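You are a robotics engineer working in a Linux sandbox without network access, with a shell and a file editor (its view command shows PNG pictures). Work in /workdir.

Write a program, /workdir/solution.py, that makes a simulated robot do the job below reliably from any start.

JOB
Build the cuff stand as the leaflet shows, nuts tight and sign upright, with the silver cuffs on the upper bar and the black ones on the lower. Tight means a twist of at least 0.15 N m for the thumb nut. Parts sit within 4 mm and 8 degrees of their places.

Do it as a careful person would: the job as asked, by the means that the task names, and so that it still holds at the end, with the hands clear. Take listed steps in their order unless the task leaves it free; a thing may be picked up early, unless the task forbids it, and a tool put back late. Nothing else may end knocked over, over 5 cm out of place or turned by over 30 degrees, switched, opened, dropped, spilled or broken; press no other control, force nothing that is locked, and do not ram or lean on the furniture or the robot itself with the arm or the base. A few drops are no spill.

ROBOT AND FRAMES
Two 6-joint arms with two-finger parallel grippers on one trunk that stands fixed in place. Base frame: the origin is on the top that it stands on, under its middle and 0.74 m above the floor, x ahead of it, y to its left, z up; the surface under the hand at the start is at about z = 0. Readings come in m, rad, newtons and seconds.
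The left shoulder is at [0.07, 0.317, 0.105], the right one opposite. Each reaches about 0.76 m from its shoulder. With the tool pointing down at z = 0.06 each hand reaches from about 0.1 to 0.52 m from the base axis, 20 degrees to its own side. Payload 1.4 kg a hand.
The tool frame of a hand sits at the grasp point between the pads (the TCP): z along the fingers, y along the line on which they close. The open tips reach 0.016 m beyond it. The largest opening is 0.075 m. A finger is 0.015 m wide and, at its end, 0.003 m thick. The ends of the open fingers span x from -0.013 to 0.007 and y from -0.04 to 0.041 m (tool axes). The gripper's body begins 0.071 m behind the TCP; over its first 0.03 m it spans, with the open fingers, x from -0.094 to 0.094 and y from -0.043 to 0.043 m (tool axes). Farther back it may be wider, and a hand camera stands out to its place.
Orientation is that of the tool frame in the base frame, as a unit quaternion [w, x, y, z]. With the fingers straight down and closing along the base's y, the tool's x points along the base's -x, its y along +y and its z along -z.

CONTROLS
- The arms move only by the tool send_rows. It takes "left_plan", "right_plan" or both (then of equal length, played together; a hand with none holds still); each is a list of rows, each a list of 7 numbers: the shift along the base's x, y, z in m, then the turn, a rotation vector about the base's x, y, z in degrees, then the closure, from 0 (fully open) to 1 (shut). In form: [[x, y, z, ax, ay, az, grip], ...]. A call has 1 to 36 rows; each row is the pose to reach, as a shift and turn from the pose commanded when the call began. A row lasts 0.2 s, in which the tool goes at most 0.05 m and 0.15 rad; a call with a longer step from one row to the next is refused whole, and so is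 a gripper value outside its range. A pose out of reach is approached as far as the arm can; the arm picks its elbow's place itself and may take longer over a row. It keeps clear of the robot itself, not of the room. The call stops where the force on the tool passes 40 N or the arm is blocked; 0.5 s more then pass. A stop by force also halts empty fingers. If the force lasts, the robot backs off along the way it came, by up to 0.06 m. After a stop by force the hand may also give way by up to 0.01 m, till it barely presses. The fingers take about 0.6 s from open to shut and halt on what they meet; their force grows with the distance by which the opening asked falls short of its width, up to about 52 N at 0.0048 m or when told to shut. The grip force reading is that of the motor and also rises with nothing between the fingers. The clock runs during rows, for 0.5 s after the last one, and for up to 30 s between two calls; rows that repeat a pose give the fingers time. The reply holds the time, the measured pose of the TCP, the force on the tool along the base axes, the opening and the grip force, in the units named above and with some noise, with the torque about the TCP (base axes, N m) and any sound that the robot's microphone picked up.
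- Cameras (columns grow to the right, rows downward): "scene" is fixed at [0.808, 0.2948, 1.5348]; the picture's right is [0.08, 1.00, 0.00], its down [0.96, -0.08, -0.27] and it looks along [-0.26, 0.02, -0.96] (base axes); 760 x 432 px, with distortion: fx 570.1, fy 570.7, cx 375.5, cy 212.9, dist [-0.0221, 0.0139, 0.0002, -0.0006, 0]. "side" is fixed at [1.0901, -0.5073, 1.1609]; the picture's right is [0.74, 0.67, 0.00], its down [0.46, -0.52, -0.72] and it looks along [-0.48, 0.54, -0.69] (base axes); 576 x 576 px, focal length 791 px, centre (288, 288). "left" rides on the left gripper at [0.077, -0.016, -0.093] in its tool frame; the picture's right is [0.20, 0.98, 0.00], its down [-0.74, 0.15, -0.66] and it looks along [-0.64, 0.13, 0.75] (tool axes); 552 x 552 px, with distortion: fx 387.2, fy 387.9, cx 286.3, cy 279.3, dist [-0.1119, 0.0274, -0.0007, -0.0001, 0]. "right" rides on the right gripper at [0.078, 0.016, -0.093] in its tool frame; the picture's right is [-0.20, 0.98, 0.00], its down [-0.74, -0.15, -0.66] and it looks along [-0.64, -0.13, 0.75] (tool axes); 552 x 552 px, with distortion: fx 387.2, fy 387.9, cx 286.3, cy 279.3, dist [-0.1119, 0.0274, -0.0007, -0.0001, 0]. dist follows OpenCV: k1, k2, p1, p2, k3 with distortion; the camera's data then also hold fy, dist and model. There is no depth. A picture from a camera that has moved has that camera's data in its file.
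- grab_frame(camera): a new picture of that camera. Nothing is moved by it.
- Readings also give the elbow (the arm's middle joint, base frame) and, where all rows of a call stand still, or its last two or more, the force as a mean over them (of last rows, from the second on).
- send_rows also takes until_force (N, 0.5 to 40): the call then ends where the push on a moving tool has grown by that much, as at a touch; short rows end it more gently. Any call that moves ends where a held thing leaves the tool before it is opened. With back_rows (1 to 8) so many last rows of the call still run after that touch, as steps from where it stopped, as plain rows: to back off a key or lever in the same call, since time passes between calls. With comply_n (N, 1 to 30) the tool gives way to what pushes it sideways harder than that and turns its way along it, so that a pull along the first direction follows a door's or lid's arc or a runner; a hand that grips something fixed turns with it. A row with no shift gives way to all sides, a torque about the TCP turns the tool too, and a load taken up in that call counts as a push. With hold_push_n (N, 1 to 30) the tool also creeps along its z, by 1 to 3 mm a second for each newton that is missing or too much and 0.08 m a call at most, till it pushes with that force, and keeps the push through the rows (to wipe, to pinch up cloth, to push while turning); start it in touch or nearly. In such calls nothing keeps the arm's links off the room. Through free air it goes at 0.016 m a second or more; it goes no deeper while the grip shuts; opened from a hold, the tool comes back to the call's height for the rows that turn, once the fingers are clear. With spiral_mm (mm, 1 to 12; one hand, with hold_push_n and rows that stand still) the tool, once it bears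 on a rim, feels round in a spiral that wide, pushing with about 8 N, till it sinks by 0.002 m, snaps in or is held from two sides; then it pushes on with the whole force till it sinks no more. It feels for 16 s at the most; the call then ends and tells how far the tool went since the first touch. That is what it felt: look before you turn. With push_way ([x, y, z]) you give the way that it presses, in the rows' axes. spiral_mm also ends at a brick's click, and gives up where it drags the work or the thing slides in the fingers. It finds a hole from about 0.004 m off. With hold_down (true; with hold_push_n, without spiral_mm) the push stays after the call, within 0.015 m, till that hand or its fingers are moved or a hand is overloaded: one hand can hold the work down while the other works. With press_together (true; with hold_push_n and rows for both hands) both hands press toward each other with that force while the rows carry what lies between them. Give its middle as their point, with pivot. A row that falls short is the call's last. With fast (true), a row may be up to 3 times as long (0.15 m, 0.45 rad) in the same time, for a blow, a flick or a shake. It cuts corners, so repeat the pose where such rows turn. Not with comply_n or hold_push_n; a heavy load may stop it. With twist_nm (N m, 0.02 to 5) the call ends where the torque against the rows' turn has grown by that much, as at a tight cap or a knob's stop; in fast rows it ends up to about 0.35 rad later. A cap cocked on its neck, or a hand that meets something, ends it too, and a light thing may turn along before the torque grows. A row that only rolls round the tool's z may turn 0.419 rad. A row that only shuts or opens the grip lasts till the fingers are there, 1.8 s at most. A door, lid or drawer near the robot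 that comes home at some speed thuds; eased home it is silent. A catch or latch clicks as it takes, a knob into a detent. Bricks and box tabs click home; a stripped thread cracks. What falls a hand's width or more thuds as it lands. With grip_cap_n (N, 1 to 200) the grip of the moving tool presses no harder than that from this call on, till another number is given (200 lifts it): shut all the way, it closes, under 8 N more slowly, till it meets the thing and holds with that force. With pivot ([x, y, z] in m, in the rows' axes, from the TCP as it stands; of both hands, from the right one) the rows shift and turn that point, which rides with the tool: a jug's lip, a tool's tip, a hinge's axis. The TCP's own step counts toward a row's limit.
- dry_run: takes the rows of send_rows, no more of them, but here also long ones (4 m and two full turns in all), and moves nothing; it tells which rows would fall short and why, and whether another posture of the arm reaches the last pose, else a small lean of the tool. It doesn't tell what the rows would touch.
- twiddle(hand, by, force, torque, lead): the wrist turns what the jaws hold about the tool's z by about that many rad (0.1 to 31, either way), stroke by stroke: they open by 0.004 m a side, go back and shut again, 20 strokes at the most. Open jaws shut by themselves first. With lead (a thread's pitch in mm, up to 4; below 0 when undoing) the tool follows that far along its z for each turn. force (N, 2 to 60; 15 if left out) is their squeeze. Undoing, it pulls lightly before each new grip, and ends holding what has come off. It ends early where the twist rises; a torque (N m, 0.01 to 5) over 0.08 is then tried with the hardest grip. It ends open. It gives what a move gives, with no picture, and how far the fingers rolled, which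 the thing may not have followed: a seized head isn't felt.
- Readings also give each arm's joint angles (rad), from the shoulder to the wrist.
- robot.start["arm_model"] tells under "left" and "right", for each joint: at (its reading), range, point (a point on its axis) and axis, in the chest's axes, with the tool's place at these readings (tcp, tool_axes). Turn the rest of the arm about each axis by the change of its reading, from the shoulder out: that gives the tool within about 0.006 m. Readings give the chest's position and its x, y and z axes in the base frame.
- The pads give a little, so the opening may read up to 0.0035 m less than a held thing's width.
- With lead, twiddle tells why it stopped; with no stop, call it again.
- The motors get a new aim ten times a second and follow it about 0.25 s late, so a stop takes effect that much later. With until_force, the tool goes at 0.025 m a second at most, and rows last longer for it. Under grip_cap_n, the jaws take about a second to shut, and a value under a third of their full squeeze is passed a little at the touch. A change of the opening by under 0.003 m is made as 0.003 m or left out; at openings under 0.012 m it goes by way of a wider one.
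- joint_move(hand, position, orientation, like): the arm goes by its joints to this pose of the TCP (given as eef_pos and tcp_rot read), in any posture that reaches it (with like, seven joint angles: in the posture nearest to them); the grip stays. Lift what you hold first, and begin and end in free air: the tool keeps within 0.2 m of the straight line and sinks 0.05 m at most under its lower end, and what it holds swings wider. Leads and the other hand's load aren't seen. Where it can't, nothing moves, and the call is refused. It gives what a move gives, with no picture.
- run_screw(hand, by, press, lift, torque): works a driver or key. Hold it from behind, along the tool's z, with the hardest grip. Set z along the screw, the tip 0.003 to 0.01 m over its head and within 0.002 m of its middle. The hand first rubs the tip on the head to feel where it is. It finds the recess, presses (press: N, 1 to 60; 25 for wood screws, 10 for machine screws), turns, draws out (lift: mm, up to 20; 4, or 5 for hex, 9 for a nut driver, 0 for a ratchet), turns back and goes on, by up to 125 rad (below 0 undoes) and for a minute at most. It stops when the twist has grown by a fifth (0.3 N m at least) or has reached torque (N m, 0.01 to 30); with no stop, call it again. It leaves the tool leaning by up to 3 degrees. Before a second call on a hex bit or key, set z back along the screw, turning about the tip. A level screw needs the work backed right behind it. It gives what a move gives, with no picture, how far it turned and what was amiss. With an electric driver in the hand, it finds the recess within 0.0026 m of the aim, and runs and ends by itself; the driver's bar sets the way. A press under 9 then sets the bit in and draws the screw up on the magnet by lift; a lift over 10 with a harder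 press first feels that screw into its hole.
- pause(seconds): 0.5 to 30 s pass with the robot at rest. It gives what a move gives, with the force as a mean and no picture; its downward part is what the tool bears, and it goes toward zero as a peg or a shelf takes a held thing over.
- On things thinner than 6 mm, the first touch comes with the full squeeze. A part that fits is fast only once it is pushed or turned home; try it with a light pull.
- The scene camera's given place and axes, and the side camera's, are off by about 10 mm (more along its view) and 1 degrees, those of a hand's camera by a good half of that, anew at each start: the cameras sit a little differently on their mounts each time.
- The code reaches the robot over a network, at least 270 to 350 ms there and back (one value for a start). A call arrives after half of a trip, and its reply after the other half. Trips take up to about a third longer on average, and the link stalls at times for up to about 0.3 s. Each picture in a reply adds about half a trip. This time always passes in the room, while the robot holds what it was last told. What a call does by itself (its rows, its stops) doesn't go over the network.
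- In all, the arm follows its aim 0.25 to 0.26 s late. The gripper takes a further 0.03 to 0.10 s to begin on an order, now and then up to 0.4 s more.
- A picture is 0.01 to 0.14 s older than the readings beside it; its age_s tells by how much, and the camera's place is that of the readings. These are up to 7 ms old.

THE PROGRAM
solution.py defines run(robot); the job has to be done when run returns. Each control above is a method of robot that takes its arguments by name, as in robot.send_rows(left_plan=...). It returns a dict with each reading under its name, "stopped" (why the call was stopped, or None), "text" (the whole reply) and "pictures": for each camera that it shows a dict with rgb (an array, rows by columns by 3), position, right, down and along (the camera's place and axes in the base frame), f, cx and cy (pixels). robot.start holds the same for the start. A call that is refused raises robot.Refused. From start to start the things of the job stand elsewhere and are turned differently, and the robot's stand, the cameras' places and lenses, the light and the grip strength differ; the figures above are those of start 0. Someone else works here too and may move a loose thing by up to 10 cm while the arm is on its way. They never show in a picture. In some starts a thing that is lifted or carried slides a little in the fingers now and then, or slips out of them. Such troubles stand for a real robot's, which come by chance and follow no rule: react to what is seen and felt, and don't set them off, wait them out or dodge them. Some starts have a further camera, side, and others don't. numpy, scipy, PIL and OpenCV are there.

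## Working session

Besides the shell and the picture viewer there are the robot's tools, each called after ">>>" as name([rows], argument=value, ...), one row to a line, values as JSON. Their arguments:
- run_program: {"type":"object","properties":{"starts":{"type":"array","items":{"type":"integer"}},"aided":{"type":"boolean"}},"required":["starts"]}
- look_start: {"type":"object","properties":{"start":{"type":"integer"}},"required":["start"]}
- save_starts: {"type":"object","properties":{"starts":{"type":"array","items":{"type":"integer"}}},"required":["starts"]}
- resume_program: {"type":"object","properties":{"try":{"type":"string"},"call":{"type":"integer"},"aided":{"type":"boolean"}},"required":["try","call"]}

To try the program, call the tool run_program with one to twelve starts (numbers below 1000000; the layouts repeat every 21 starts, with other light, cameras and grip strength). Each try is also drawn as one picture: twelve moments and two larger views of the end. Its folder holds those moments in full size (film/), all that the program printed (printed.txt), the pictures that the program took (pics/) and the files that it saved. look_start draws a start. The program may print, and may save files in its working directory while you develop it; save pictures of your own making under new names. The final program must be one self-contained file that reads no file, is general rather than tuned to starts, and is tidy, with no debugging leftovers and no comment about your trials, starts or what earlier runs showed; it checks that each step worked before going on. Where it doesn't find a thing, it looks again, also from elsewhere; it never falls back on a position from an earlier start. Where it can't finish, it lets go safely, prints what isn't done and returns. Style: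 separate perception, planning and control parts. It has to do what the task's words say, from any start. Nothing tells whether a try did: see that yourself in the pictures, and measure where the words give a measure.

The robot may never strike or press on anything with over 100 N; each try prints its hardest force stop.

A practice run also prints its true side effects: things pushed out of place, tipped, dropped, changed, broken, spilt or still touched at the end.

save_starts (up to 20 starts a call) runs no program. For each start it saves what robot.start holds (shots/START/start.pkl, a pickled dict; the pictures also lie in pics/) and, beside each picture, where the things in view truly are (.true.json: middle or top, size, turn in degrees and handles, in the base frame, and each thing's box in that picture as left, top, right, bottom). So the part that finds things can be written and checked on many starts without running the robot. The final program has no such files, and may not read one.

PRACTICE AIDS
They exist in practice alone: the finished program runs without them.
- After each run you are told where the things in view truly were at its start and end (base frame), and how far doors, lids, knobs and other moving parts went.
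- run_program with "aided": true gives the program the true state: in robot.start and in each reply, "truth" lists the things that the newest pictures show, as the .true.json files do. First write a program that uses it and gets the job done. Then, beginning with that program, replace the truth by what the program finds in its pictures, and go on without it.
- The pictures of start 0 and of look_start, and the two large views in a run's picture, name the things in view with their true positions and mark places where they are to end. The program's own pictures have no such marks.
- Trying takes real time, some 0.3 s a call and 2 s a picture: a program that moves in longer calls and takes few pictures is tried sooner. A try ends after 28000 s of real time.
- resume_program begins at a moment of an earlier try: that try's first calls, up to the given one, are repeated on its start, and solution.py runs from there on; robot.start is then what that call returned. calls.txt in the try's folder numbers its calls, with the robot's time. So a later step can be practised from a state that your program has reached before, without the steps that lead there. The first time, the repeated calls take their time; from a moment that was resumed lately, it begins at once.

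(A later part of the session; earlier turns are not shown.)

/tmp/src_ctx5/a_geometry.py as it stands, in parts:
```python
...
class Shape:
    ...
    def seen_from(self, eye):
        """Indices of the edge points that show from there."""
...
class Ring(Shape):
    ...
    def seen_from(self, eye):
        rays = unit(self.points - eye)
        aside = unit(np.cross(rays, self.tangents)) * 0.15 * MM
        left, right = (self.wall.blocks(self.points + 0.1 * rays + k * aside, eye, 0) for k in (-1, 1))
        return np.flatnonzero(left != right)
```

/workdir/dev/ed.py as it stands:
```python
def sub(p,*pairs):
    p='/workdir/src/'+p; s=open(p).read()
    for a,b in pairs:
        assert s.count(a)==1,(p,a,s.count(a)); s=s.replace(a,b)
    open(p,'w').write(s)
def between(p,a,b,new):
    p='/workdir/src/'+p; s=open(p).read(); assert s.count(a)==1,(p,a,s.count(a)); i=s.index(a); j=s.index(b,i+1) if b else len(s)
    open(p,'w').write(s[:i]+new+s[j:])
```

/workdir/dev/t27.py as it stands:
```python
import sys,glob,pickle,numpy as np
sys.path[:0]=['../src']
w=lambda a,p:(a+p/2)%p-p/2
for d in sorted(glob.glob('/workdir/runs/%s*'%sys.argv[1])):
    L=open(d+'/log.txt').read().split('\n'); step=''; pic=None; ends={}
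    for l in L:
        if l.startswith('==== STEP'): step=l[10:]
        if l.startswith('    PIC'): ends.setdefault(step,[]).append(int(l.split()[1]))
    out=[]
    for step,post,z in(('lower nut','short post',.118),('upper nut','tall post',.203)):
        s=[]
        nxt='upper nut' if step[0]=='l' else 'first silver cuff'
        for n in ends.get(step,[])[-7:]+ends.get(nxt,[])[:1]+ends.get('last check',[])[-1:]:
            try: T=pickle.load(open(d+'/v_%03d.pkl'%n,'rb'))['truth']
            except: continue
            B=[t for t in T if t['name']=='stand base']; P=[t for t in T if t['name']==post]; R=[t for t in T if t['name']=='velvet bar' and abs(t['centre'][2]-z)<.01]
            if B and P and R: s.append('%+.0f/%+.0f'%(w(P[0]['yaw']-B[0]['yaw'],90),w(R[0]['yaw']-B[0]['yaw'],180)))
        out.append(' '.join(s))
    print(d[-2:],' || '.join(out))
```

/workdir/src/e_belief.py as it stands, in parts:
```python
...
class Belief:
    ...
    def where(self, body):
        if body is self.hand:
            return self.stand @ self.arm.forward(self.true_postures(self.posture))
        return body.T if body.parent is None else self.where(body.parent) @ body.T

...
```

View /workdir/dev/m.png

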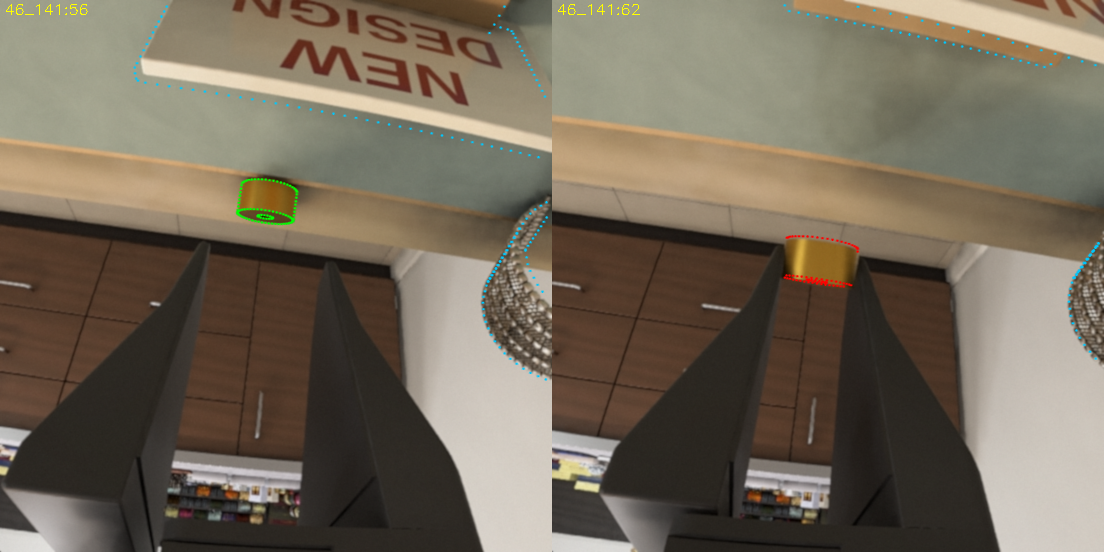

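```bash
cd /workdir; sed -n 95,233p src/a_geometry.py
```

```text
def spread(shifts, turns):
    """Covariance of a small motion from its standard deviations in mm and degrees."""
    return np.diag(np.r_[np.broadcast_to(shifts, 3) * MM, np.broadcast_to(turns, 3) * DEG] ** 2)


class Solid:
    """A convex piece, with its face planes and its edges."""

    def __init__(self, corners, round_about=None):
        self.corners, self.round_about = np.asarray(corners, float), round_about
        hull = ConvexHull(self.corners)
        _, first = np.unique(np.round(hull.equations * [1, 1, 1, 10], 4) + 0.0, axis=0, return_index=True)
        self.planes = hull.equations[first]
        self.centre = (self.corners.min(0) + self.corners.max(0)) / 2
        self.half = np.ptp(self.corners, axis=0) / 2
        self.radius = np.linalg.norm(self.corners - self.centre, axis=1).max()
        self.edges = []
        for i, (facet, neighbours) in enumerate(zip(hull.simplices, hull.neighbors)):
            for k, j in enumerate(neighbours):
                a, b = hull.equations[i, :3], hull.equations[j, :3]
                if i < j and a @ b < 0.9999:
                    self.edges.append((*self.corners[np.delete(facet, k)], a, b))

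    def distance(self, points):
        """Distance from the box or cylinder around the piece; negative inside."""
        off = np.abs(points - self.centre)
        if self.round_about is None:
            beyond = off - self.half
        else:
            i, j, k = np.roll([0, 1, 2], -self.round_about)
            beyond = np.stack([off[..., i] - self.half[i], np.hypot(off[..., j], off[..., k]) - self.half[j]], -1)
        return np.linalg.norm(np.maximum(beyond, 0), axis=-1) + np.minimum(beyond.max(-1), 0)

    def blocks(self, points, eye, margin):
        """Whether the sight lines from the points to the eye pass through the piece."""
        start = points @ self.planes[:, :3].T + self.planes[:, 3] - margin
        slope = self.planes[:, :3] @ eye + self.planes[:, 3] - margin - start
        cross = -start / np.where(np.abs(slope) < 1e-12, 1e-12, slope)
        enter = np.where(slope < 0, cross, 0).max(1)
        leave = np.where(slope >= 0, cross, 1).min(1)
        return enter < leave


def box(xs, ys, zs, rounding=0.0):
    """A box from its ranges in mm; a single number is a width about zero."""
    ranges = [(-r / 2, r / 2) if np.isscalar(r) else r for r in (xs, ys, zs)]
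    corners = np.array(list(itertools.product(*ranges)), float)
    if rounding:
        signs = np.array(list(itertools.product((-1, 1), repeat=3)))
        insets = [order for inset in ((0, 0.732, 0.732), (0.268, 0.268, 0.732)) for order in itertools.permutations(inset)]
        corners = np.vstack([corners - rounding * signs * inset for inset in sorted(set(insets))])
    return Solid(corners * MM)


def prism(sides, levels, axis=2):
    """A regular prism or cone from (place along the axis, width across flats) pairs in mm."""
    angles = (np.arange(sides) + 0.5) * 2 * np.pi / sides
    grow = 0.5 / np.cos(np.pi / sides) if sides == 4 else 0.5
    corners = [(grow * w * np.cos(a), grow * w * np.sin(a), h) for h, w in levels for a in angles]
    return Solid(np.roll(np.array(corners), axis - 2, axis=1) * MM, axis if sides > 4 else None)


def outline(corners, normal, closed=True):
    """Edges drawn on a face, such as the rim of a hole, from corners in mm."""
    corners, normal = np.array(corners, float) * MM, np.array(normal, float)
    pairs = zip(corners, np.roll(corners, -1, 0)) if closed else zip(corners, corners[1:])
    return [(a, b, normal, normal) for a, b in pairs]


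def rectangle(x, y, width, depth, z, up=1):
    corners = [(x + i * width / 2, y + j * depth / 2, z) for i, j in ((-1, -1), (1, -1), (1, 1), (-1, 1))]
    return outline(corners, up * Z)


def circle(diameter, z, up=1):
    angles = np.arange(16) * np.pi / 8
    return outline([(diameter / 2 * np.cos(a), diameter / 2 * np.sin(a), z) for a in angles], up * Z)


class Shape:
    """Convex pieces, with points along their edges that are matched to pictures."""
    roughness = 1.0

    def __init__(self, solids, marks=(), spacing=2.0, edges=None, bare=False, swell=0.15):
        self.solids, self.bare, self.swell = list(solids), bare, swell * MM
        edges = [e for s in self.solids for e in s.edges] if edges is None else edges
        rows = []
        for a, b, left, right in [*edges, *marks]:
            length = np.linalg.norm(b - a)
            count = max(1, round(length / (spacing * MM)))
            for share in (np.arange(count) + 0.5) / count:
                rows.append(np.r_[a + share * (b - a), (b - a) / length, left, right])
        self.points, self.tangents, self.left, self.right = np.split(np.array(rows), 4, axis=1)
        bend = (self.left * self.right).sum(1)
        self.sharp = (bend < 0.85) | (bend > 0.99999)
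        self.corners = np.vstack([s.corners for s in self.solids])
        self.radius = np.linalg.norm(self.corners, axis=1).max()

    def distance(self, points):
        return np.min([s.distance(points) for s in self.solids], axis=0)

    def blocks(self, points, eye, margin):
        hidden = np.zeros(len(points), bool)
        rays = unit(points - eye)
        for solid in self.solids:
            near = np.linalg.norm(np.cross(rays, solid.centre - eye), axis=1) < solid.radius + 2 * abs(margin)
            if near.any():
                hidden[near] |= solid.blocks(points[near], eye, margin)
        return hidden

    def seen_from(self, eye):
        """Indices of the edge points that show from there."""
        rays = unit(eye - self.points)
        left, right = (rays * self.left).sum(1), (rays * self.right).sum(1)
        shown = np.flatnonzero(np.where(self.sharp, np.maximum(left, right) > 0.03, left * right < 0))
        if self.bare:
            return shown
        starts = self.points[shown] + rays[shown] * 0.6 * MM
        return shown[~self.blocks(starts, eye, -0.05 * MM)]


class Ring(Shape):
    """An open ring of beads about x, gap down. Only its outline is matched; else it counts as a cylinder."""
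    roughness = 1.6

    def __init__(self, length, width, bore, gap):
        angles = np.linspace(gap - np.pi, np.pi - gap, 19)
        self.ways = np.c_[0 * angles, np.sin(angles), np.cos(angles)]
        self.wall = Shape(Solid([(x * X + across * way) / 2 * MM for x in (-length, length) for across in (bore, width)
                                 for way in pair]) for pair in zip(self.ways, self.ways[1:]))
        edges = [edge for plate in self.wall.solids for edge in plate.edges]
        super().__init__([prism(24, [(-length / 2, width), (length / 2, width)], 0)], edges=edges, spacing=3, swell=0.4)

    def seen_from(self, eye):
        rays = unit(self.points - eye)
        aside = unit(np.cross(rays, self.tangents)) * 0.15 * MM
        left, right = (self.wall.blocks(self.points + 0.1 * rays + k * aside, eye, 0) for k in (-1, 1))
        return np.flatnonzero(left != right)
```

```bash
cd /workdir/dev; python3 - <<'E'
from ed import *
sub('a_geometry.py',
("""        self.sharp = (bend < 0.85) | (bend > 0.99999)
""","""        drawn = bend > 0.99999
        self.sharp, self.least_facing = (bend < 0.85) | drawn, np.where(drawn, 0.15, 0.03)
"""),
("np.maximum(left, right) > 0.03, left","np.maximum(left, right) > self.least_facing, left"))
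E
python3 -c "
import sys; sys.path[:0]=['/workdir/src']
from i_job import *
print(len(NUT.shape.seen_from(np.array([.1,0,.012]))),len(NUT.shape.seen_from(np.array([.1,0,.05]))))"; cat ../solution.py
```

```text
86 102
import sys; sys.path[:0]=['/workdir/src','/workdir/dev']
from x3 import run
```

>>> run_program(starts=[127,128,129,133,134,135,137,142,143,144,145,146], aided=true)

```text
start 127: the program ran to its end; ended at 1585 s after 653 calls; force stops 0; side effects: none; picture: runs/047_start127/film.png
truly, at the start (base frame, m): stand base middle [0.345, 0.4, 0.022], turned 90.0 degrees; short post middle [0.36, 0.629, 0.019], turned -72.0 degrees; velvet bar middle [0.211, 0.303, 0.027], turned -89.0 degrees; black polish cuff middle [0.525, 0.229, 0.04], turned 14.0 degrees; black polish cuff middle [0.279, 0.044, 0.04], turned 94.0 degrees; tall post middle [0.29, 0.671, 0.019], turned -19.0 degrees; velvet bar middle [0.39, 0.13, 0.032], turned 90.0 degrees; silver cuff middle [0.428, 0.781, 0.04], turned -44.0 degrees; silver cuff middle [0.526, 0.774, 0.04], turned -141.0 degrees; cream sign middle [0.5, 0.47, 0.037], turned 90.0 degrees; thumb nut middle [0.464, 0.307, 0.015], turned -63.0 degrees; thumb nut middle [0.557, 0.135, 0.015], turned -125.0 degrees; boxed cuff middle [0.285, -0.295, 0.034], turned 180.0 degrees; green work board middle [0.405, 0.4, 0.005], turned 90.0 degrees; boxed cuff middle [0.285, -0.39, 0.034], turned 180.0 degrees; sign holder middle [0.5, 0.47, 0.016], turned 90.0 degrees
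truly, at the end (base frame, m): stand base middle [0.36, 0.419, 0.022], turned -103.0 degrees; short post middle [0.339, 0.424, 0.084], turned 76.0 degrees; velvet bar middle [0.411, 0.407, 0.203], turned 73.0 degrees; black polish cuff middle [0.326, 0.37, 0.113], turned 77.0 degrees; black polish cuff middle [0.352, 0.479, 0.113], turned -103.0 degrees; tall post middle [0.411, 0.407, 0.126], turned 75.0 degrees; velvet bar middle [0.339, 0.424, 0.118], turned -103.0 degrees; silver cuff middle [0.427, 0.462, 0.198], turned -107.0 degrees; silver cuff middle [0.395, 0.355, 0.198], turned 73.0 degrees; cream sign middle [0.299, 0.434, 0.048], turned 77.0 degrees; thumb nut middle [0.411, 0.407, 0.232], turned -104.0 degrees; thumb nut middle [0.339, 0.424, 0.147], turned -85.0 degrees; boxed cuff middle [0.285, -0.295, 0.034], turned 180.0 degrees; boxed cuff middle [0.285, -0.39, 0.034], turned 180.0 degrees
DONE troubles 1 True

start 128: the program ran to its end; ended at 1422 s after 578 calls; force stops 0; side effects: none; picture: runs/047_start128/film.png
truly, at the start (base frame, m): stand base middle [0.286, 0.338, 0.022], turned -72.0 degrees; short post middle [0.31, 0.579, 0.019], turned -71.0 degrees; velvet bar middle [0.19, 0.071, 0.032], turned 114.0 degrees; black polish cuff middle [0.524, -0.009, 0.04], turned -178.0 degrees; black polish cuff middle [0.521, 0.297, 0.04], turned 128.0 degrees; tall post middle [0.24, 0.621, 0.019], turned -13.0 degrees; velvet bar middle [0.342, -0.022, 0.032], turned 115.0 degrees; silver cuff middle [0.452, 0.633, 0.04], turned -101.0 degrees; silver cuff middle [0.377, 0.744, 0.04], turned -114.0 degrees; cream sign middle [0.45, 0.42, 0.037], turned 90.0 degrees; thumb nut middle [0.498, 0.498,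 0.015], turned -150.0 degrees; thumb nut middle [0.52, 0.101, 0.015], turned 131.0 degrees; cuff stand leaflet middle [0.036, 0.616, 0.133], turned 93.0 degrees; boxed cuff middle [0.235, -0.345, 0.034], turned 180.0 degrees; boxed cuff middle [0.235, -0.44, 0.034], turned 180.0 degrees; green work board middle [0.355, 0.35, 0.005], turned 90.0 degrees
truly, at the end (base frame, m): stand base middle [0.342, 0.324, 0.022], turned -41.0 degrees; short post middle [0.328, 0.308, 0.084], turned 50.0 degrees; velvet bar middle [0.376, 0.364, 0.203], turned 140.0 degrees; black polish cuff middle [0.371, 0.272, 0.113], turned 140.0 degrees; black polish cuff middle [0.283, 0.345, 0.113], turned 141.0 degrees; tall post middle [0.376, 0.364, 0.126], turned -44.0 degrees; velvet bar middle [0.328, 0.308, 0.118], turned 141.0 degrees; silver cuff middle [0.42, 0.327, 0.198], turned 140.0 degrees; silver cuff middle [0.335, 0.398, 0.198], turned 140.0 degrees; cream sign middle [0.302, 0.277, 0.048], turned -41.0 degrees; thumb nut middle [0.376, 0.364, 0.232], turned -111.0 degrees; thumb nut middle [0.328, 0.308, 0.147], turned 155.0 degrees; boxed cuff middle [0.235, -0.345, 0.034], turned 180.0 degrees; boxed cuff middle [0.235, -0.44, 0.034], turned 180.0 degrees
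DONE troubles 0 True

start 129: the program ran to its end; ended at 1936 s after 780 calls; force stops 0; side effects: none; picture: runs/047_start129/film.png
truly, at the start (base frame, m): stand base middle [0.295, 0.35, 0.022], turned 90.0 degrees; short post middle [0.31, 0.579, 0.019], turned -75.0 degrees; velvet bar middle [0.212, 0.126, 0.032], turned 131.0 degrees; black polish cuff middle [0.457, 0.167, 0.04], turned -151.0 degrees; black polish cuff middle [0.505, 0.332, 0.04], turned -174.0 degrees; tall post middle [0.24, 0.621, 0.019], turned -18.0 degrees; velvet bar middle [0.45, -0.019, 0.032], turned -161.0 degrees; silver cuff middle [0.449, 0.523, 0.04], turned -10.0 degrees; silver cuff middle [0.479, 0.681, 0.04], turned 133.0 degrees; cream sign middle [0.45, 0.42, 0.037], turned 90.0 degrees; thumb nut middle [0.341, 0.101, 0.015], turned -57.0 degrees; thumb nut middle [0.399, 0.247, 0.015], turned 89.0 degrees; green work board middle [0.355, 0.35, 0.005], turned 90.0 degrees; sign holder middle [0.45, 0.42, 0.016], turned 90.0 degrees; boxed cuff middle [0.235, -0.345, 0.034], turned 180.0 degrees; boxed cuff middle [0.235, -0.44, 0.034], turned 180.0 degrees
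truly, at the end (base frame, m): stand base middle [0.316, 0.363, 0.022], turned -40.0 degrees; velvet bar middle [0.349, 0.403, 0.203], turned -37.0 degrees; black polish cuff middle [0.231, 0.64, 0.04], turned -180.0 degrees; black polish cuff middle [0.341, 0.307, 0.113], turned 135.0 degrees; tall post middle [0.349, 0.403, 0.126], turned -41.0 degrees; velvet bar middle [0.302, 0.346, 0.118], turned 135.0 degrees; silver cuff middle [0.305, 0.436, 0.198], turned -37.0 degrees; silver cuff middle [0.394, 0.37, 0.198], turned 143.0 degrees; cream sign middle [0.277, 0.316, 0.047], turned -40.0 degrees; thumb nut middle [0.302, 0.346, 0.147], turned -46.0 degrees; thumb nut middle [0.349, 0.403, 0.232], turned 116.0 degrees; boxed cuff middle [0.235, -0.345, 0.034], turned 180.0 degrees; boxed cuff middle [0.235, -0.44, 0.034], turned 180.0 degrees
FAILED at second black cuff troubles 6 False

start 133: the program ran to its end; ended at 1839 s after 826 calls; force stops 0; side effects: none; picture: runs/047_start133/film.png
truly, at the start (base frame, m): stand base middle [0.256, 0.388, 0.022], turned -77.0 degrees; short post middle [0.26, 0.629, 0.019], turned -73.0 degrees; velvet bar middle [0.174, 0.138, 0.032], turned -94.0 degrees; black polish cuff middle [0.366, 0.172, 0.04], turned 23.0 degrees; black polish cuff middle [0.389, -0.006, 0.04], turned 153.0 degrees; tall post middle [0.19, 0.671, 0.019], turned -15.0 degrees; velvet bar middle [0.29, 0.13, 0.032], turned 90.0 degrees; silver cuff middle [0.469, 0.607, 0.04], turned 21.0 degrees; silver cuff middle [0.366, 0.669, 0.04], turned 99.0 degrees; cream sign middle [0.4, 0.47, 0.037], turned 90.0 degrees; thumb nut middle [0.484, 0.301, 0.011], turned -5.0 degrees; thumb nut middle [0.3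, 0.558, 0.015], turned 23.0 degrees; cuff stand leaflet middle [-0.009, 0.648, 0.133], turned 87.0 degrees; boxed cuff middle [0.185, -0.295, 0.034], turned 180.0 degrees; green work board middle [0.305, 0.4, 0.005], turned 90.0 degrees; boxed cuff middle [0.185, -0.39, 0.034], turned 180.0 degrees
truly, at the end (base frame, m): stand base middle [0.341, 0.351, 0.022], turned -45.0 degrees; short post middle [0.325, 0.336, 0.084], turned -45.0 degrees; velvet bar middle [0.378, 0.388, 0.203], turned -51.0 degrees; black polish cuff middle [0.288, 0.376, 0.113], turned -47.0 degrees; black polish cuff middle [0.365, 0.293, 0.113], turned 133.0 degrees; tall post middle [0.378, 0.388, 0.126], turned -46.0 degrees; velvet bar middle [0.325, 0.336, 0.118], turned -47.0 degrees; silver cuff middle [0.414, 0.344, 0.198], turned -51.0 degrees; silver cuff middle [0.342, 0.431, 0.198], turned 130.0 degrees; cream sign middle [0.297, 0.307, 0.048], turned -45.0 degrees; thumb nut middle [0.378, 0.388, 0.232], turned 63.0 degrees; thumb nut middle [0.325, 0.336, 0.147], turned 75.0 degrees; boxed cuff middle [0.185, -0.295, 0.034], turned 180.0 degrees; boxed cuff middle [0.185, -0.39, 0.034], turned 180.0 degrees
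DONE troubles 4 False

start 134: the program ran to its end; ended at 1440 s after 610 calls; force stops 0; side effects: none; picture: runs/047_start134/film.png
truly, at the start (base frame, m): stand base middle [0.271, 0.291, 0.022], turned -178.0 degrees; short post middle [0.31, 0.579, 0.019], turned -67.0 degrees; velvet bar middle [0.25, 0.08, 0.032], turned 90.0 degrees; black polish cuff middle [0.537, 0.175, 0.038], turned -135.0 degrees; black polish cuff middle [0.478, 0.008, 0.04], turned -45.0 degrees; tall post middle [0.24, 0.621, 0.019], turned -8.0 degrees; velvet bar middle [0.34, 0.08, 0.032], turned 90.0 degrees; silver cuff middle [0.41, 0.553, 0.04], turned 19.0 degrees; silver cuff middle [0.404, 0.676, 0.04], turned 88.0 degrees; cream sign middle [0.45, 0.42, 0.037], turned 90.0 degrees; thumb nut middle [0.509, 0.422, 0.015], turned -47.0 degrees; thumb nut middle [0.511, 0.524, 0.015], turned -102.0 degrees; cuff stand leaflet middle [0.023, 0.632, 0.133], turned 92.0 degrees; boxed cuff middle [0.235, -0.345, 0.034], turned 180.0 degrees; boxed cuff middle [0.235, -0.44, 0.034], turned 180.0 degrees; green work board middle [0.355, 0.35, 0.005], turned 90.0 degrees
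truly, at the end (base frame, m): stand base middle [0.321, 0.326, 0.022], turned -139.0 degrees; short post middle [0.306, 0.343, 0.084], turned -47.0 degrees; velvet bar middle [0.355, 0.287, 0.203], turned 40.0 degrees; black polish cuff middle [0.349, 0.382, 0.113], turned -136.0 degrees; black polish cuff middle [0.265, 0.305, 0.113], turned 43.0 degrees; tall post middle [0.355, 0.287, 0.126], turned 39.0 degrees; velvet bar middle [0.306, 0.342, 0.118], turned -137.0 degrees; silver cuff middle [0.313, 0.252, 0.198], turned 41.0 degrees; silver cuff middle [0.399, 0.325, 0.198], turned 40.0 degrees; cream sign middle [0.278, 0.373, 0.048], turned 42.0 degrees; thumb nut middle [0.355, 0.287, 0.232], turned -3.0 degrees; thumb nut middle [0.306, 0.343, 0.147], turned -160.0 degrees; boxed cuff middle [0.235, -0.345, 0.034], turned 180.0 degrees; boxed cuff middle [0.235, -0.44, 0.034], turned 180.0 degrees
DONE troubles 1 True

start 135: the program ran to its end; ended at 1530 s after 629 calls; force stops 0; side effects: none; picture: runs/047_start135/film.png
truly, at the start (base frame, m): stand base middle [0.296, 0.358, 0.022], turned 90.0 degrees; short post middle [0.31, 0.586, 0.019], turned -71.0 degrees; velvet bar middle [0.164, 0.127, 0.027], turned 93.0 degrees; black polish cuff middle [0.504, 0.212, 0.04], turned 173.0 degrees; black polish cuff middle [0.41, 0.031, 0.04], turned 165.0 degrees; tall post middle [0.24, 0.629, 0.019], turned -18.0 degrees; velvet bar middle [0.343, 0.088, 0.032], turned 90.0 degrees; silver cuff middle [0.418, 0.584, 0.04], turned -121.0 degrees; silver cuff middle [0.306, 0.739, 0.04], turned 162.0 degrees; cream sign middle [0.451, 0.429, 0.037], turned 90.0 degrees; thumb nut middle [0.534, 0.089, 0.012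], turned 60.0 degrees; thumb nut middle [0.413, 0.237, 0.015], turned 150.0 degrees; green work board middle [0.356, 0.358, 0.005], turned 90.0 degrees; sign holder middle [0.451, 0.429, 0.016], turned 90.0 degrees; boxed cuff middle [0.235, -0.345, 0.034], turned 180.0 degrees; boxed cuff middle [0.235, -0.44, 0.034], turned 180.0 degrees
truly, at the end (base frame, m): stand base middle [0.353, 0.359, 0.022], turned -43.0 degrees; short post middle [0.338, 0.343, 0.084], turned -42.0 degrees; velvet bar middle [0.389, 0.397, 0.203], turned -40.0 degrees; black polish cuff middle [0.383, 0.304, 0.113], turned 139.0 degrees; black polish cuff middle [0.296, 0.38, 0.113], turned 139.0 degrees; tall post middle [0.389, 0.397, 0.126], turned -44.0 degrees; velvet bar middle [0.338, 0.343, 0.118], turned 139.0 degrees; silver cuff middle [0.345, 0.434, 0.198], turned -40.0 degrees; silver cuff middle [0.433, 0.36, 0.198], turned 140.0 degrees; cream sign middle [0.31, 0.313, 0.048], turned -43.0 degrees; thumb nut middle [0.338, 0.343, 0.147], turned 94.0 degrees; thumb nut middle [0.389, 0.397, 0.232], turned -35.0 degrees; boxed cuff middle [0.235, -0.345, 0.034], turned 180.0 degrees; boxed cuff middle [0.235, -0.44, 0.034], turned 180.0 degrees
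DONE troubles 3 False

start 137: the program ran to its end; ended at 1460 s after 628 calls; force stops 0; side effects: none; picture: runs/047_start137/film.png
truly, at the start (base frame, m): stand base middle [0.306, 0.435, 0.022], turned -1.0 degrees; short post middle [0.31, 0.629, 0.019], turned -74.0 degrees; velvet bar middle [0.195, 0.142, 0.032], turned 103.0 degrees; black polish cuff middle [0.516, 0.181, 0.04], turned 106.0 degrees; black polish cuff middle [0.43, -0.001, 0.04], turned 0.0 degrees; tall post middle [0.24, 0.671, 0.019], turned -22.0 degrees; velvet bar middle [0.346, 0.205, 0.032], turned 87.0 degrees; silver cuff middle [0.467, 0.567, 0.04], turned 149.0 degrees; silver cuff middle [0.421, 0.783, 0.04], turned 60.0 degrees; cream sign middle [0.45, 0.47, 0.037], turned 90.0 degrees; thumb nut middle [0.437, 0.216, 0.015], turned 147.0 degrees; thumb nut middle [0.404, 0.263, 0.015], turned 22.0 degrees; green work board middle [0.355, 0.4, 0.005], turned 90.0 degrees; boxed cuff middle [0.235, -0.295, 0.034], turned 180.0 degrees; boxed cuff middle [0.235, -0.39, 0.034], turned 180.0 degrees; sign holder middle [0.45, 0.47, 0.016], turned 90.0 degrees
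truly, at the end (base frame, m): stand base middle [0.304, 0.454, 0.022], turned -5.0 degrees; short post middle [0.302, 0.432, 0.084], turned 86.0 degrees; velvet bar middle [0.308, 0.505, 0.203], turned -5.0 degrees; black polish cuff middle [0.359, 0.426, 0.113], turned 174.0 degrees; black polish cuff middle [0.246, 0.437, 0.113], turned -6.0 degrees; tall post middle [0.308, 0.506, 0.126], turned -5.0 degrees; velvet bar middle [0.302, 0.431, 0.118], turned 174.0 degrees; silver cuff middle [0.366, 0.5, 0.198], turned 175.0 degrees; silver cuff middle [0.252, 0.511, 0.198], turned -5.0 degrees; cream sign middle [0.3, 0.391, 0.048], turned -4.0 degrees; thumb nut middle [0.308, 0.506, 0.232], turned -124.0 degrees; thumb nut middle [0.302, 0.432, 0.147], turned 19.0 degrees; boxed cuff middle [0.235, -0.295, 0.034], turned 180.0 degrees; boxed cuff middle [0.235, -0.39, 0.034], turned 180.0 degrees
DONE troubles 0 True

start 142: the program ran to its end; ended at 1328 s after 541 calls; force stops 0; side effects: none; picture: runs/047_start142/film.png
truly, at the start (base frame, m): stand base middle [0.272, 0.316, 0.022], turned -8.0 degrees; short post middle [0.322, 0.582, 0.019], turned -66.0 degrees; velvet bar middle [0.258, 0.084, 0.032], turned 90.0 degrees; black polish cuff middle [0.504, 0.135, 0.04], turned -179.0 degrees; black polish cuff middle [0.427, 0.101, 0.04], turned -115.0 degrees; tall post middle [0.252, 0.625, 0.019], turned -7.0 degrees; velvet bar middle [0.348, 0.083, 0.032], turned 90.0 degrees; silver cuff middle [0.509, 0.567, 0.04], turned 156.0 degrees; silver cuff middle [0.491, 0.687, 0.04], turned 69.0 degrees; cream sign middle [0.46, 0.422, 0.037], turned 90.0 degrees; thumb nut middle [0.52, 0.005, 0.015], turned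 -87.0 degrees; thumb nut middle [0.5, 0.208, 0.015], turned 16.0 degrees; green work board middle [0.365, 0.353, 0.005], turned 90.0 degrees; sign holder middle [0.46, 0.422, 0.016], turned 90.0 degrees; boxed cuff middle [0.235, -0.345, 0.034], turned 180.0 degrees; boxed cuff middle [0.235, -0.44, 0.034], turned 180.0 degrees
truly, at the end (base frame, m): stand base middle [0.344, 0.352, 0.022], turned -47.0 degrees; short post middle [0.328, 0.337, 0.084], turned -46.0 degrees; velvet bar middle [0.382, 0.388, 0.203], turned 133.0 degrees; black polish cuff middle [0.288, 0.379, 0.113], turned 134.0 degrees; black polish cuff middle [0.367, 0.296, 0.113], turned -47.0 degrees; tall post middle [0.382, 0.388, 0.126], turned -48.0 degrees; velvet bar middle [0.328, 0.337, 0.118], turned 133.0 degrees; silver cuff middle [0.421, 0.346, 0.198], turned 133.0 degrees; silver cuff middle [0.343, 0.429, 0.198], turned -46.0 degrees; cream sign middle [0.298, 0.308, 0.048], turned -47.0 degrees; thumb nut middle [0.328, 0.337, 0.147], turned -41.0 degrees; thumb nut middle [0.382, 0.388, 0.232], turned 39.0 degrees; boxed cuff middle [0.235, -0.345, 0.034], turned 180.0 degrees; boxed cuff middle [0.235, -0.44, 0.034], turned 180.0 degrees
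DONE troubles 0 True

start 143: the program ran to its end; ended at 1472 s after 611 calls; force stops 0; side effects: none; picture: runs/047_start143/film.png
truly, at the start (base frame, m): stand base middle [0.307, 0.321, 0.022], turned 92.0 degrees; short post middle [0.315, 0.55, 0.019], turned -67.0 degrees; velvet bar middle [0.292, 0.052, 0.032], turned -88.0 degrees; black polish cuff middle [0.456, 0.076, 0.04], turned 89.0 degrees; black polish cuff middle [0.207, -0.028, 0.04], turned 176.0 degrees; tall post middle [0.244, 0.59, 0.019], turned -9.0 degrees; velvet bar middle [0.376, 0.032, 0.032], turned -85.0 degrees; silver cuff middle [0.372, 0.525, 0.04], turned -159.0 degrees; silver cuff middle [0.451, 0.706, 0.04], turned 142.0 degrees; cream sign middle [0.46, 0.395, 0.037], turned 92.0 degrees; thumb nut middle [0.428, 0.185, 0.015], turned -60.0 degrees; thumb nut middle [0.461, -0.032, 0.015], turned 111.0 degrees; cuff stand leaflet middle [0.036, 0.65, 0.133], turned 91.0 degrees; boxed cuff middle [0.235, -0.345, 0.034], turned 180.0 degrees; boxed cuff middle [0.235, -0.44, 0.034], turned 180.0 degrees; green work board middle [0.367, 0.322, 0.005], turned 92.0 degrees
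truly, at the end (base frame, m): stand base middle [0.33, 0.312, 0.022], turned -56.0 degrees; short post middle [0.312, 0.3, 0.084], turned -55.0 degrees; velvet bar middle [0.312, 0.3, 0.118], turned -58.0 degrees; black polish cuff middle [0.341, 0.252, 0.113], turned 122.0 degrees; black polish cuff middle [0.281, 0.349, 0.113], turned -58.0 degrees; tall post middle [0.374, 0.341, 0.126], turned -57.0 degrees; velvet bar middle [0.373, 0.341, 0.203], turned -57.0 degrees; silver cuff middle [0.341, 0.39, 0.198], turned -56.0 degrees; silver cuff middle [0.405, 0.294, 0.198], turned 123.0 degrees; cream sign middle [0.278, 0.277, 0.048], turned -56.0 degrees; thumb nut middle [0.374, 0.341, 0.232], turned -99.0 degrees; thumb nut middle [0.312, 0.3, 0.147], turned 168.0 degrees; boxed cuff middle [0.235, -0.345, 0.034], turned 180.0 degrees; boxed cuff middle [0.235, -0.44, 0.034], turned 180.0 degrees
DONE troubles 3 True

start 144: the program ran to its end; ended at 1567 s after 636 calls; force stops 0; side effects: none; picture: runs/047_start144/film.png
truly, at the start (base frame, m): stand base middle [0.297, 0.322, 0.022], turned 83.0 degrees; short post middle [0.31, 0.579, 0.019], turned -74.0 degrees; velvet bar middle [0.25, 0.08, 0.032], turned 90.0 degrees; black polish cuff middle [0.431, -0.036, 0.04], turned -121.0 degrees; black polish cuff middle [0.465, 0.182, 0.04], turned -126.0 degrees; tall post middle [0.24, 0.621, 0.019], turned -14.0 degrees; velvet bar middle [0.34, 0.08, 0.032], turned 90.0 degrees; silver cuff middle [0.536, 0.594, 0.038], turned -144.0 degrees; silver cuff middle [0.485, 0.741, 0.04], turned 177.0 degrees; cream sign middle [0.45, 0.42, 0.037], turned 90.0 degrees; thumb nut middle [0.515, 0.291, 0.015], turned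 60.0 degrees; thumb nut middle [0.419, 0.488, 0.015], turned -159.0 degrees; green work board middle [0.355, 0.35, 0.005], turned 90.0 degrees; sign holder middle [0.45, 0.42, 0.016], turned 90.0 degrees; boxed cuff middle [0.235, -0.345, 0.034], turned 180.0 degrees; boxed cuff middle [0.235, -0.44, 0.034], turned 180.0 degrees
truly, at the end (base frame, m): stand base middle [0.352, 0.337, 0.022], turned -48.0 degrees; short post middle [0.336, 0.322, 0.084], turned -48.0 degrees; velvet bar middle [0.391, 0.372, 0.203], turned 131.0 degrees; black polish cuff middle [0.375, 0.281, 0.113], turned -48.0 degrees; black polish cuff middle [0.299, 0.364, 0.113], turned 132.0 degrees; tall post middle [0.391, 0.372, 0.126], turned -50.0 degrees; velvet bar middle [0.336, 0.322, 0.118], turned 132.0 degrees; silver cuff middle [0.354, 0.415, 0.198], turned 131.0 degrees; silver cuff middle [0.428, 0.329, 0.198], turned 131.0 degrees; cream sign middle [0.306, 0.295, 0.048], turned -48.0 degrees; thumb nut middle [0.391, 0.372, 0.232], turned 152.0 degrees; thumb nut middle [0.336, 0.322, 0.147], turned 124.0 degrees; boxed cuff middle [0.235, -0.345, 0.034], turned 180.0 degrees; boxed cuff middle [0.235, -0.44, 0.034], turned 180.0 degrees
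DONE troubles 0 True

start 145: the program ran to its end; ended at 1403 s after 621 calls; force stops 0; side effects: none; picture: runs/047_start145/film.png
truly, at the start (base frame, m): stand base middle [0.295, 0.35, 0.022], turned 90.0 degrees; short post middle [0.31, 0.579, 0.019], turned -73.0 degrees; velvet bar middle [0.213, 0.105, 0.032], turned 105.0 degrees; black polish cuff middle [0.49, 0.138, 0.04], turned 1.0 degrees; black polish cuff middle [0.404, 0.047, 0.04], turned -5.0 degrees; tall post middle [0.24, 0.621, 0.019], turned -14.0 degrees; velvet bar middle [0.34, 0.08, 0.032], turned 90.0 degrees; silver cuff middle [0.379, 0.528, 0.04], turned -35.0 degrees; silver cuff middle [0.508, 0.55, 0.04], turned 166.0 degrees; cream sign middle [0.45, 0.42, 0.037], turned 90.0 degrees; thumb nut middle [0.519, 0.36, 0.015], turned -161.0 degrees; thumb nut middle [0.503, -0.003, 0.015], turned 33.0 degrees; green work board middle [0.355, 0.35, 0.005], turned 90.0 degrees; sign holder middle [0.45, 0.42, 0.016], turned 90.0 degrees; boxed cuff middle [0.235, -0.345, 0.034], turned 180.0 degrees; boxed cuff middle [0.235, -0.44, 0.034], turned 180.0 degrees
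truly, at the end (base frame, m): stand base middle [0.33, 0.352, 0.022], turned -46.0 degrees; short post middle [0.314, 0.337, 0.084], turned -45.0 degrees; velvet bar middle [0.367, 0.389, 0.203], turned 133.0 degrees; black polish cuff middle [0.272, 0.379, 0.113], turned -44.0 degrees; black polish cuff middle [0.354, 0.297, 0.113], turned -46.0 degrees; tall post middle [0.367, 0.388, 0.126], turned -47.0 degrees; velvet bar middle [0.313, 0.337, 0.118], turned 135.0 degrees; silver cuff middle [0.329, 0.429, 0.198], turned 133.0 degrees; silver cuff middle [0.405, 0.348, 0.198], turned 133.0 degrees; cream sign middle [0.285, 0.308, 0.048], turned -46.0 degrees; thumb nut middle [0.314, 0.337, 0.147], turned -68.0 degrees; thumb nut middle [0.367, 0.388, 0.232], turned -19.0 degrees; boxed cuff middle [0.235, -0.345, 0.034], turned 180.0 degrees; boxed cuff middle [0.235, -0.44, 0.034], turned 180.0 degrees
DONE troubles 0 True

start 146: the program ran to its end; ended at 1457 s after 608 calls; force stops 0; side effects: none; picture: runs/047_start146/film.png
truly, at the start (base frame, m): stand base middle [0.306, 0.349, 0.022], turned 180.0 degrees; short post middle [0.31, 0.629, 0.019], turned -77.0 degrees; velvet bar middle [0.219, 0.068, 0.032], turned 115.0 degrees; black polish cuff middle [0.458, 0.227, 0.04], turned 37.0 degrees; black polish cuff middle [0.502, 0.008, 0.04], turned -47.0 degrees; tall post middle [0.24, 0.671, 0.019], turned -8.0 degrees; velvet bar middle [0.34, 0.13, 0.032], turned 90.0 degrees; silver cuff middle [0.517, 0.55, 0.04], turned 12.0 degrees; silver cuff middle [0.424, 0.773, 0.04], turned 59.0 degrees; cream sign middle [0.45, 0.47, 0.037], turned 90.0 degrees; thumb nut middle [0.488, 0.148, 0.015], turned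 -136.0 degrees; thumb nut middle [0.515, 0.398, 0.015], turned 19.0 degrees; green work board middle [0.355, 0.4, 0.005], turned 90.0 degrees; boxed cuff middle [0.235, -0.295, 0.034], turned 180.0 degrees; boxed cuff middle [0.235, -0.39, 0.034], turned 180.0 degrees; sign holder middle [0.45, 0.47, 0.016], turned 90.0 degrees
truly, at the end (base frame, m): stand base middle [0.296, 0.412, 0.022], turned -105.0 degrees; short post middle [0.275, 0.417, 0.084], turned 75.0 degrees; velvet bar middle [0.347, 0.398, 0.203], turned 75.0 degrees; black polish cuff middle [0.262, 0.364, 0.113], turned 75.0 degrees; black polish cuff middle [0.29, 0.471, 0.113], turned 75.0 degrees; tall post middle [0.347, 0.398, 0.126], turned 75.0 degrees; velvet bar middle [0.275, 0.417, 0.118], turned -105.0 degrees; silver cuff middle [0.333, 0.345, 0.198], turned 75.0 degrees; silver cuff middle [0.361, 0.453, 0.198], turned 75.0 degrees; cream sign middle [0.236, 0.428, 0.048], turned 75.0 degrees; thumb nut middle [0.347, 0.398, 0.232], turned -101.0 degrees; thumb nut middle [0.275, 0.417, 0.147], turned 100.0 degrees; boxed cuff middle [0.235, -0.295, 0.034], turned 180.0 degrees; boxed cuff middle [0.235, -0.39, 0.034], turned 180.0 degrees
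DONE troubles 1 True
```

```bash
cd /workdir
cat > dev/ends.sh <<'E'
#!/bin/bash
# dev/ends.sh 047 : END line and troubles of each start
for d in /workdir/runs/$1_*; do echo "${d##*start} $(grep '^END' $d/log.txt | cut -c5-330)"; grep -B1 "^Traceback" $d/log.txt | grep -v "^Traceback\|^--" | cut -c1-130 | sed 's/^/      /'; done
E
bash dev/ends.sh 047; cd dev; python3 t27.py 047
```

```text
127 DONE True sign(-0.9 0.4 0.0|0 0) lbar(-0.1 0.6 -0.0|0 0) ubar(0.2 0.4 0.0|-4 0) lnut(-0.1 0.6 -0.1|0 0) unut(0.2 0.4 -0.1|0 0) S(-1.5 -3.5 0.0|-4 0) S(-1.0 3.7 0.0|-4 2) B(-0.6 0.1 0.0|0 6) B(-0.7 0.9 0.0|0 1)
      first silver cuff: there is no way for the silver cuff as it sits in the fingers
128 DONE True sign(0.6 1.5 0.0|0 5) lbar(-0.1 0.9 -0.0|2 0) ubar(-0.6 0.5 0.0|1 0) lnut(-0.1 0.9 -0.1|0 0) unut(-0.6 0.5 -0.1|0 0) S(0.9 1.5 0.0|1 1) S(2.2 -0.7 0.0|1 3) B(0.0 2.0 0.0|1 0) B(-2.3 -0.7 0.0|2 3)
129 FAILED at second black cuff False sign(0.3 2.1 -1.0|0 5) lbar(0.2 0.2 -0.0|-5 0) ubar(-0.4 -0.1 0.0|3 0) lnut(0.2 0.2 -0.1|0 0) unut(-0.4 -0.1 -0.1|0 0) S(-0.7 3.5 0.0|3 2) S(0.7 -3.1 0.0|3 1) !B(-0.9 -4.6 0.0|-5 8) !B(111.1 -4.6 0.0|-5 8)
      second black cuff: there is no way for the black cuff as it sits in the fingers
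      second black cuff: the arm was stopped (stopped in row 10 (left hand): the held thing left the tool; the commanded pose is now the
      second black cuff: the bar is not where it was
      second black cuff: the bar is not where it was
      second black cuff: the bar is not where it was
      second black cuff: the bar is not where it was
133 DONE False sign(-0.0 1.0 0.0|0 0) lbar(-0.7 0.3 -0.0|-2 0) ubar(-0.0 0.4 0.0|-6 0) lnut(-0.7 0.3 -0.1|0 0) unut(-0.0 0.4 -0.1|0 0) !S(0.6 -5.3 0.0|-6 1) !S(0.1 5.3 0.0|-5 1) B(2.0 -1.8 0.0|-2 1) B(0.8 2.4 0.0|-2 0)
      placing the base: the arm was stopped (stopped in row 4 (left hand): the held thing left the tool; the commanded pose is now the m
      upper bar: the bar does not go in
      upper bar: the bar does not go in
      upper bar: the tall post is not where it was
134 DONE True sign(1.6 -0.5 0.0|1 0) lbar(0.8 0.3 -0.0|2 0) ubar(-0.1 -0.2 0.0|-1 0) lnut(0.2 -0.5 -0.1|0 0) unut(-0.1 -0.2 -0.1|0 0) S(-1.4 -1.3 0.0|0 1) S(-2.2 -0.0 0.0|-1 2) B(0.0 1.3 0.0|2 0) B(-1.9 -1.7 0.0|3 1)
      placing the base: the arm was stopped (stopped in row 12 (left hand): the held thing left the tool; the commanded pose is now the 
135 DONE False sign(-0.1 0.2 0.0|0 0) lbar(-0.1 0.3 -0.0|2 0) ubar(0.4 0.4 0.0|3 0) lnut(-0.1 0.3 -0.1|0 0) unut(0.4 0.4 -0.1|0 0) S(1.8 3.3 0.0|3 2) S(-1.0 -2.6 0.0|3 0) !B(3.5 2.4 0.0|2 4) B(-0.0 -1.3 0.0|2 4)
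      finding the parts: a nut is nowhere to be found
      making room: the nut lies otherwise than it seemed
      short post: the silver cuff seems to have been moved
137 DONE True sign(1.5 0.1 0.0|1 0) lbar(0.0 -0.9 -0.0|-1 0) ubar(-0.5 -0.8 0.0|0 0) lnut(-0.1 0.1 -0.1|0 0) unut(-0.5 0.2 -0.1|0 0) S(1.8 -0.7 0.0|0 1) S(-0.8 0.3 0.0|0 1) B(1.2 -0.9 0.0|-1 4) B(-0.3 0.2 0.0|-1 6)
142 DONE True sign(0.8 -0.5 0.0|0 0) lbar(0.1 0.3 -0.0|0 0) ubar(-0.4 0.4 0.0|0 0) lnut(0.1 0.3 -0.1|0 0) unut(-0.4 0.4 -0.1|0 0) S(0.9 0.3 0.0|0 2) S(-1.0 -0.2 0.0|1 3) B(0.6 0.8 0.0|0 2) B(-1.9 -0.3 0.0|1 0)
143 DONE True sign(-0.1 0.5 0.0|0 0) lbar(-0.1 0.6 -0.0|-2 0) ubar(0.0 -0.1 0.0|-1 0) lnut(-0.1 0.6 -0.1|0 0) unut(0.6 0.7 -0.1|0 0) S(0.9 0.2 0.0|-1 1) S(-2.5 0.8 0.0|0 0) B(-0.1 -2.2 0.0|-2 0) B(-2.1 2.3 0.0|-2 0)
      placing the base: the arm was stopped (stopped in row 14 (left hand): the held thing left the tool; the commanded pose is now the 
      placing the base: the arm was stopped (stopped in row 12 (left hand): the held thing left the tool; the commanded pose is now the 
      second black cuff: the black cuff is not where it was
144 DONE True sign(0.4 0.9 0.0|0 0) lbar(0.4 0.3 -0.0|0 0) ubar(0.1 0.5 0.0|-1 0) lnut(0.4 0.3 -0.1|0 0) unut(0.1 0.5 -0.1|0 0) S(0.8 -0.8 0.0|-1 2) S(-0.6 1.7 0.0|-1 3) B(1.0 1.8 0.0|0 4) B(0.5 0.9 0.0|0 1)
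145 DONE True sign(0.4 0.3 0.0|0 0) lbar(-1.0 -0.4 -0.0|1 0) ubar(-0.9 0.4 0.0|-1 0) lnut(-0.3 0.3 -0.1|0 0) unut(-0.2 -0.3 -0.1|0 0) S(-1.0 -0.8 0.0|-1 2) S(-0.1 0.8 0.0|-1 1) B(0.2 1.3 0.0|0 4) B(-3.7 -0.8 0.0|2 4)
146 DONE True sign(0.1 1.1 0.0|0 0) lbar(0.6 0.6 -0.0|0 0) ubar(0.3 0.9 -0.0|0 0) lnut(0.6 0.6 -0.1|0 0) unut(0.3 0.9 -0.1|0 0) S(-0.9 1.1 -0.0|0 2) S(-0.4 0.2 -0.0|0 3) B(-0.8 1.8 0.0|0 4) B(0.6 1.1 0.0|0 3)
      tall post: the tall post is not where it was
27 -1/-1 -1/-1 -1/-1 -1/+0 -2/-1 -2/-1 -2/-1 -2/-1 -1/+0 || -2/-2 -2/-2 -2/-1 -2/-1 -2/-1 -2/-1 -2/-3 -2/-4 -2/-4
28 -1/+0 -1/+0 -2/-2 -2/-2 -2/-2 -2/-2 -1/-1 +1/+2 +1/+2 || -3/-3 -2/-3 -3/-3 -3/-3 -3/-3 -3/+1 -2/+1 -3/+1 -3/+1
29 -2/-2 -3/-3 -3/-4 -3/-5 -3/-5 -1/-4 -1/-4 || -1/+0 -1/+0 -2/-1 -2/-2 -2/-2 -2/-2 -1/+3 -1/+3
33 -2/-3 -2/-3 -3/-3 -3/-4 -3/-4 -2/-4 -1/-3 +0/-2 +0/-2 || -3/-2 -3/-2 -3/-2 -3/-2 -3/-2 -3/-2 -2/-7 -1/-5 -1/-6
34 -1/-1 -1/-1 -2/-3 -3/-3 -3/-3 -3/-2 -1/+0 +1/+1 +2/+2 || -3/-3 -3/-2 -2/-2 -3/-2 -3/-2 -3/-2 -1/+0 -2/-1 -2/-1
35 -2/-2 -2/-2 -2/-2 -2/-2 -2/-1 -2/-1 -2/-2 +1/+2 +1/+2 || -2/-4 -2/-4 -2/-3 -2/-3 -2/-3 -2/+2 -2/+2 -1/+3 -1/+3
37 -2/-2 -2/-2 -2/-2 -2/-3 -2/-3 -2/-3 -2/-3 +1/-1 +1/-1 || -2/-1 -2/-1 -2/-1 -2/-1 -2/-2 -2/-2 -2/-2 +0/+0 +0/+0
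42 -2/-2 -2/-2 -2/-2 -2/-2 -2/-2 -2/-2 +1/+0 +1/+0 +1/+0 || -2/-1 -2/-1 -2/-1 -2/-1 -2/-1 -2/-1 -1/+1 -1/+0 -1/+0
43 -2/-2 -2/-2 -2/-5 -2/-5 -2/-5 -3/-5 +0/-3 +1/-2 +1/-2 || -1/-1 -2/-1 -3/-2 -3/-1 -2/-1 -3/-2 -2/-1 -1/+0 -1/-1
44 -3/-3 -3/-3 -3/-2 -3/-2 -3/-2 -3/-2 -2/-1 -1/+0 +0/+0 || -1/-2 -1/-2 -2/-2 -2/-1 -2/-1 -2/-1 -2/-1 -2/-1 -2/-1
45 -1/-1 -1/-1 -1/-1 -2/-3 -2/-2 -2/-2 -1/-1 +1/+1 +1/+1 || -1/-1 -2/-2 -2/-2 -2/-2 -2/-2 -2/-2 -2/-2 -1/-1 -1/-1
46 -1/+0 -1/+0 -2/-2 -2/-2 -2/-2 -2/-2 +0/+0 +0/+0 +0/+0 || -1/-1 -1/-1 -2/-2 -2/-2 -2/-1 -2/-2 -1/-1 +0/+0 +0/+0
```

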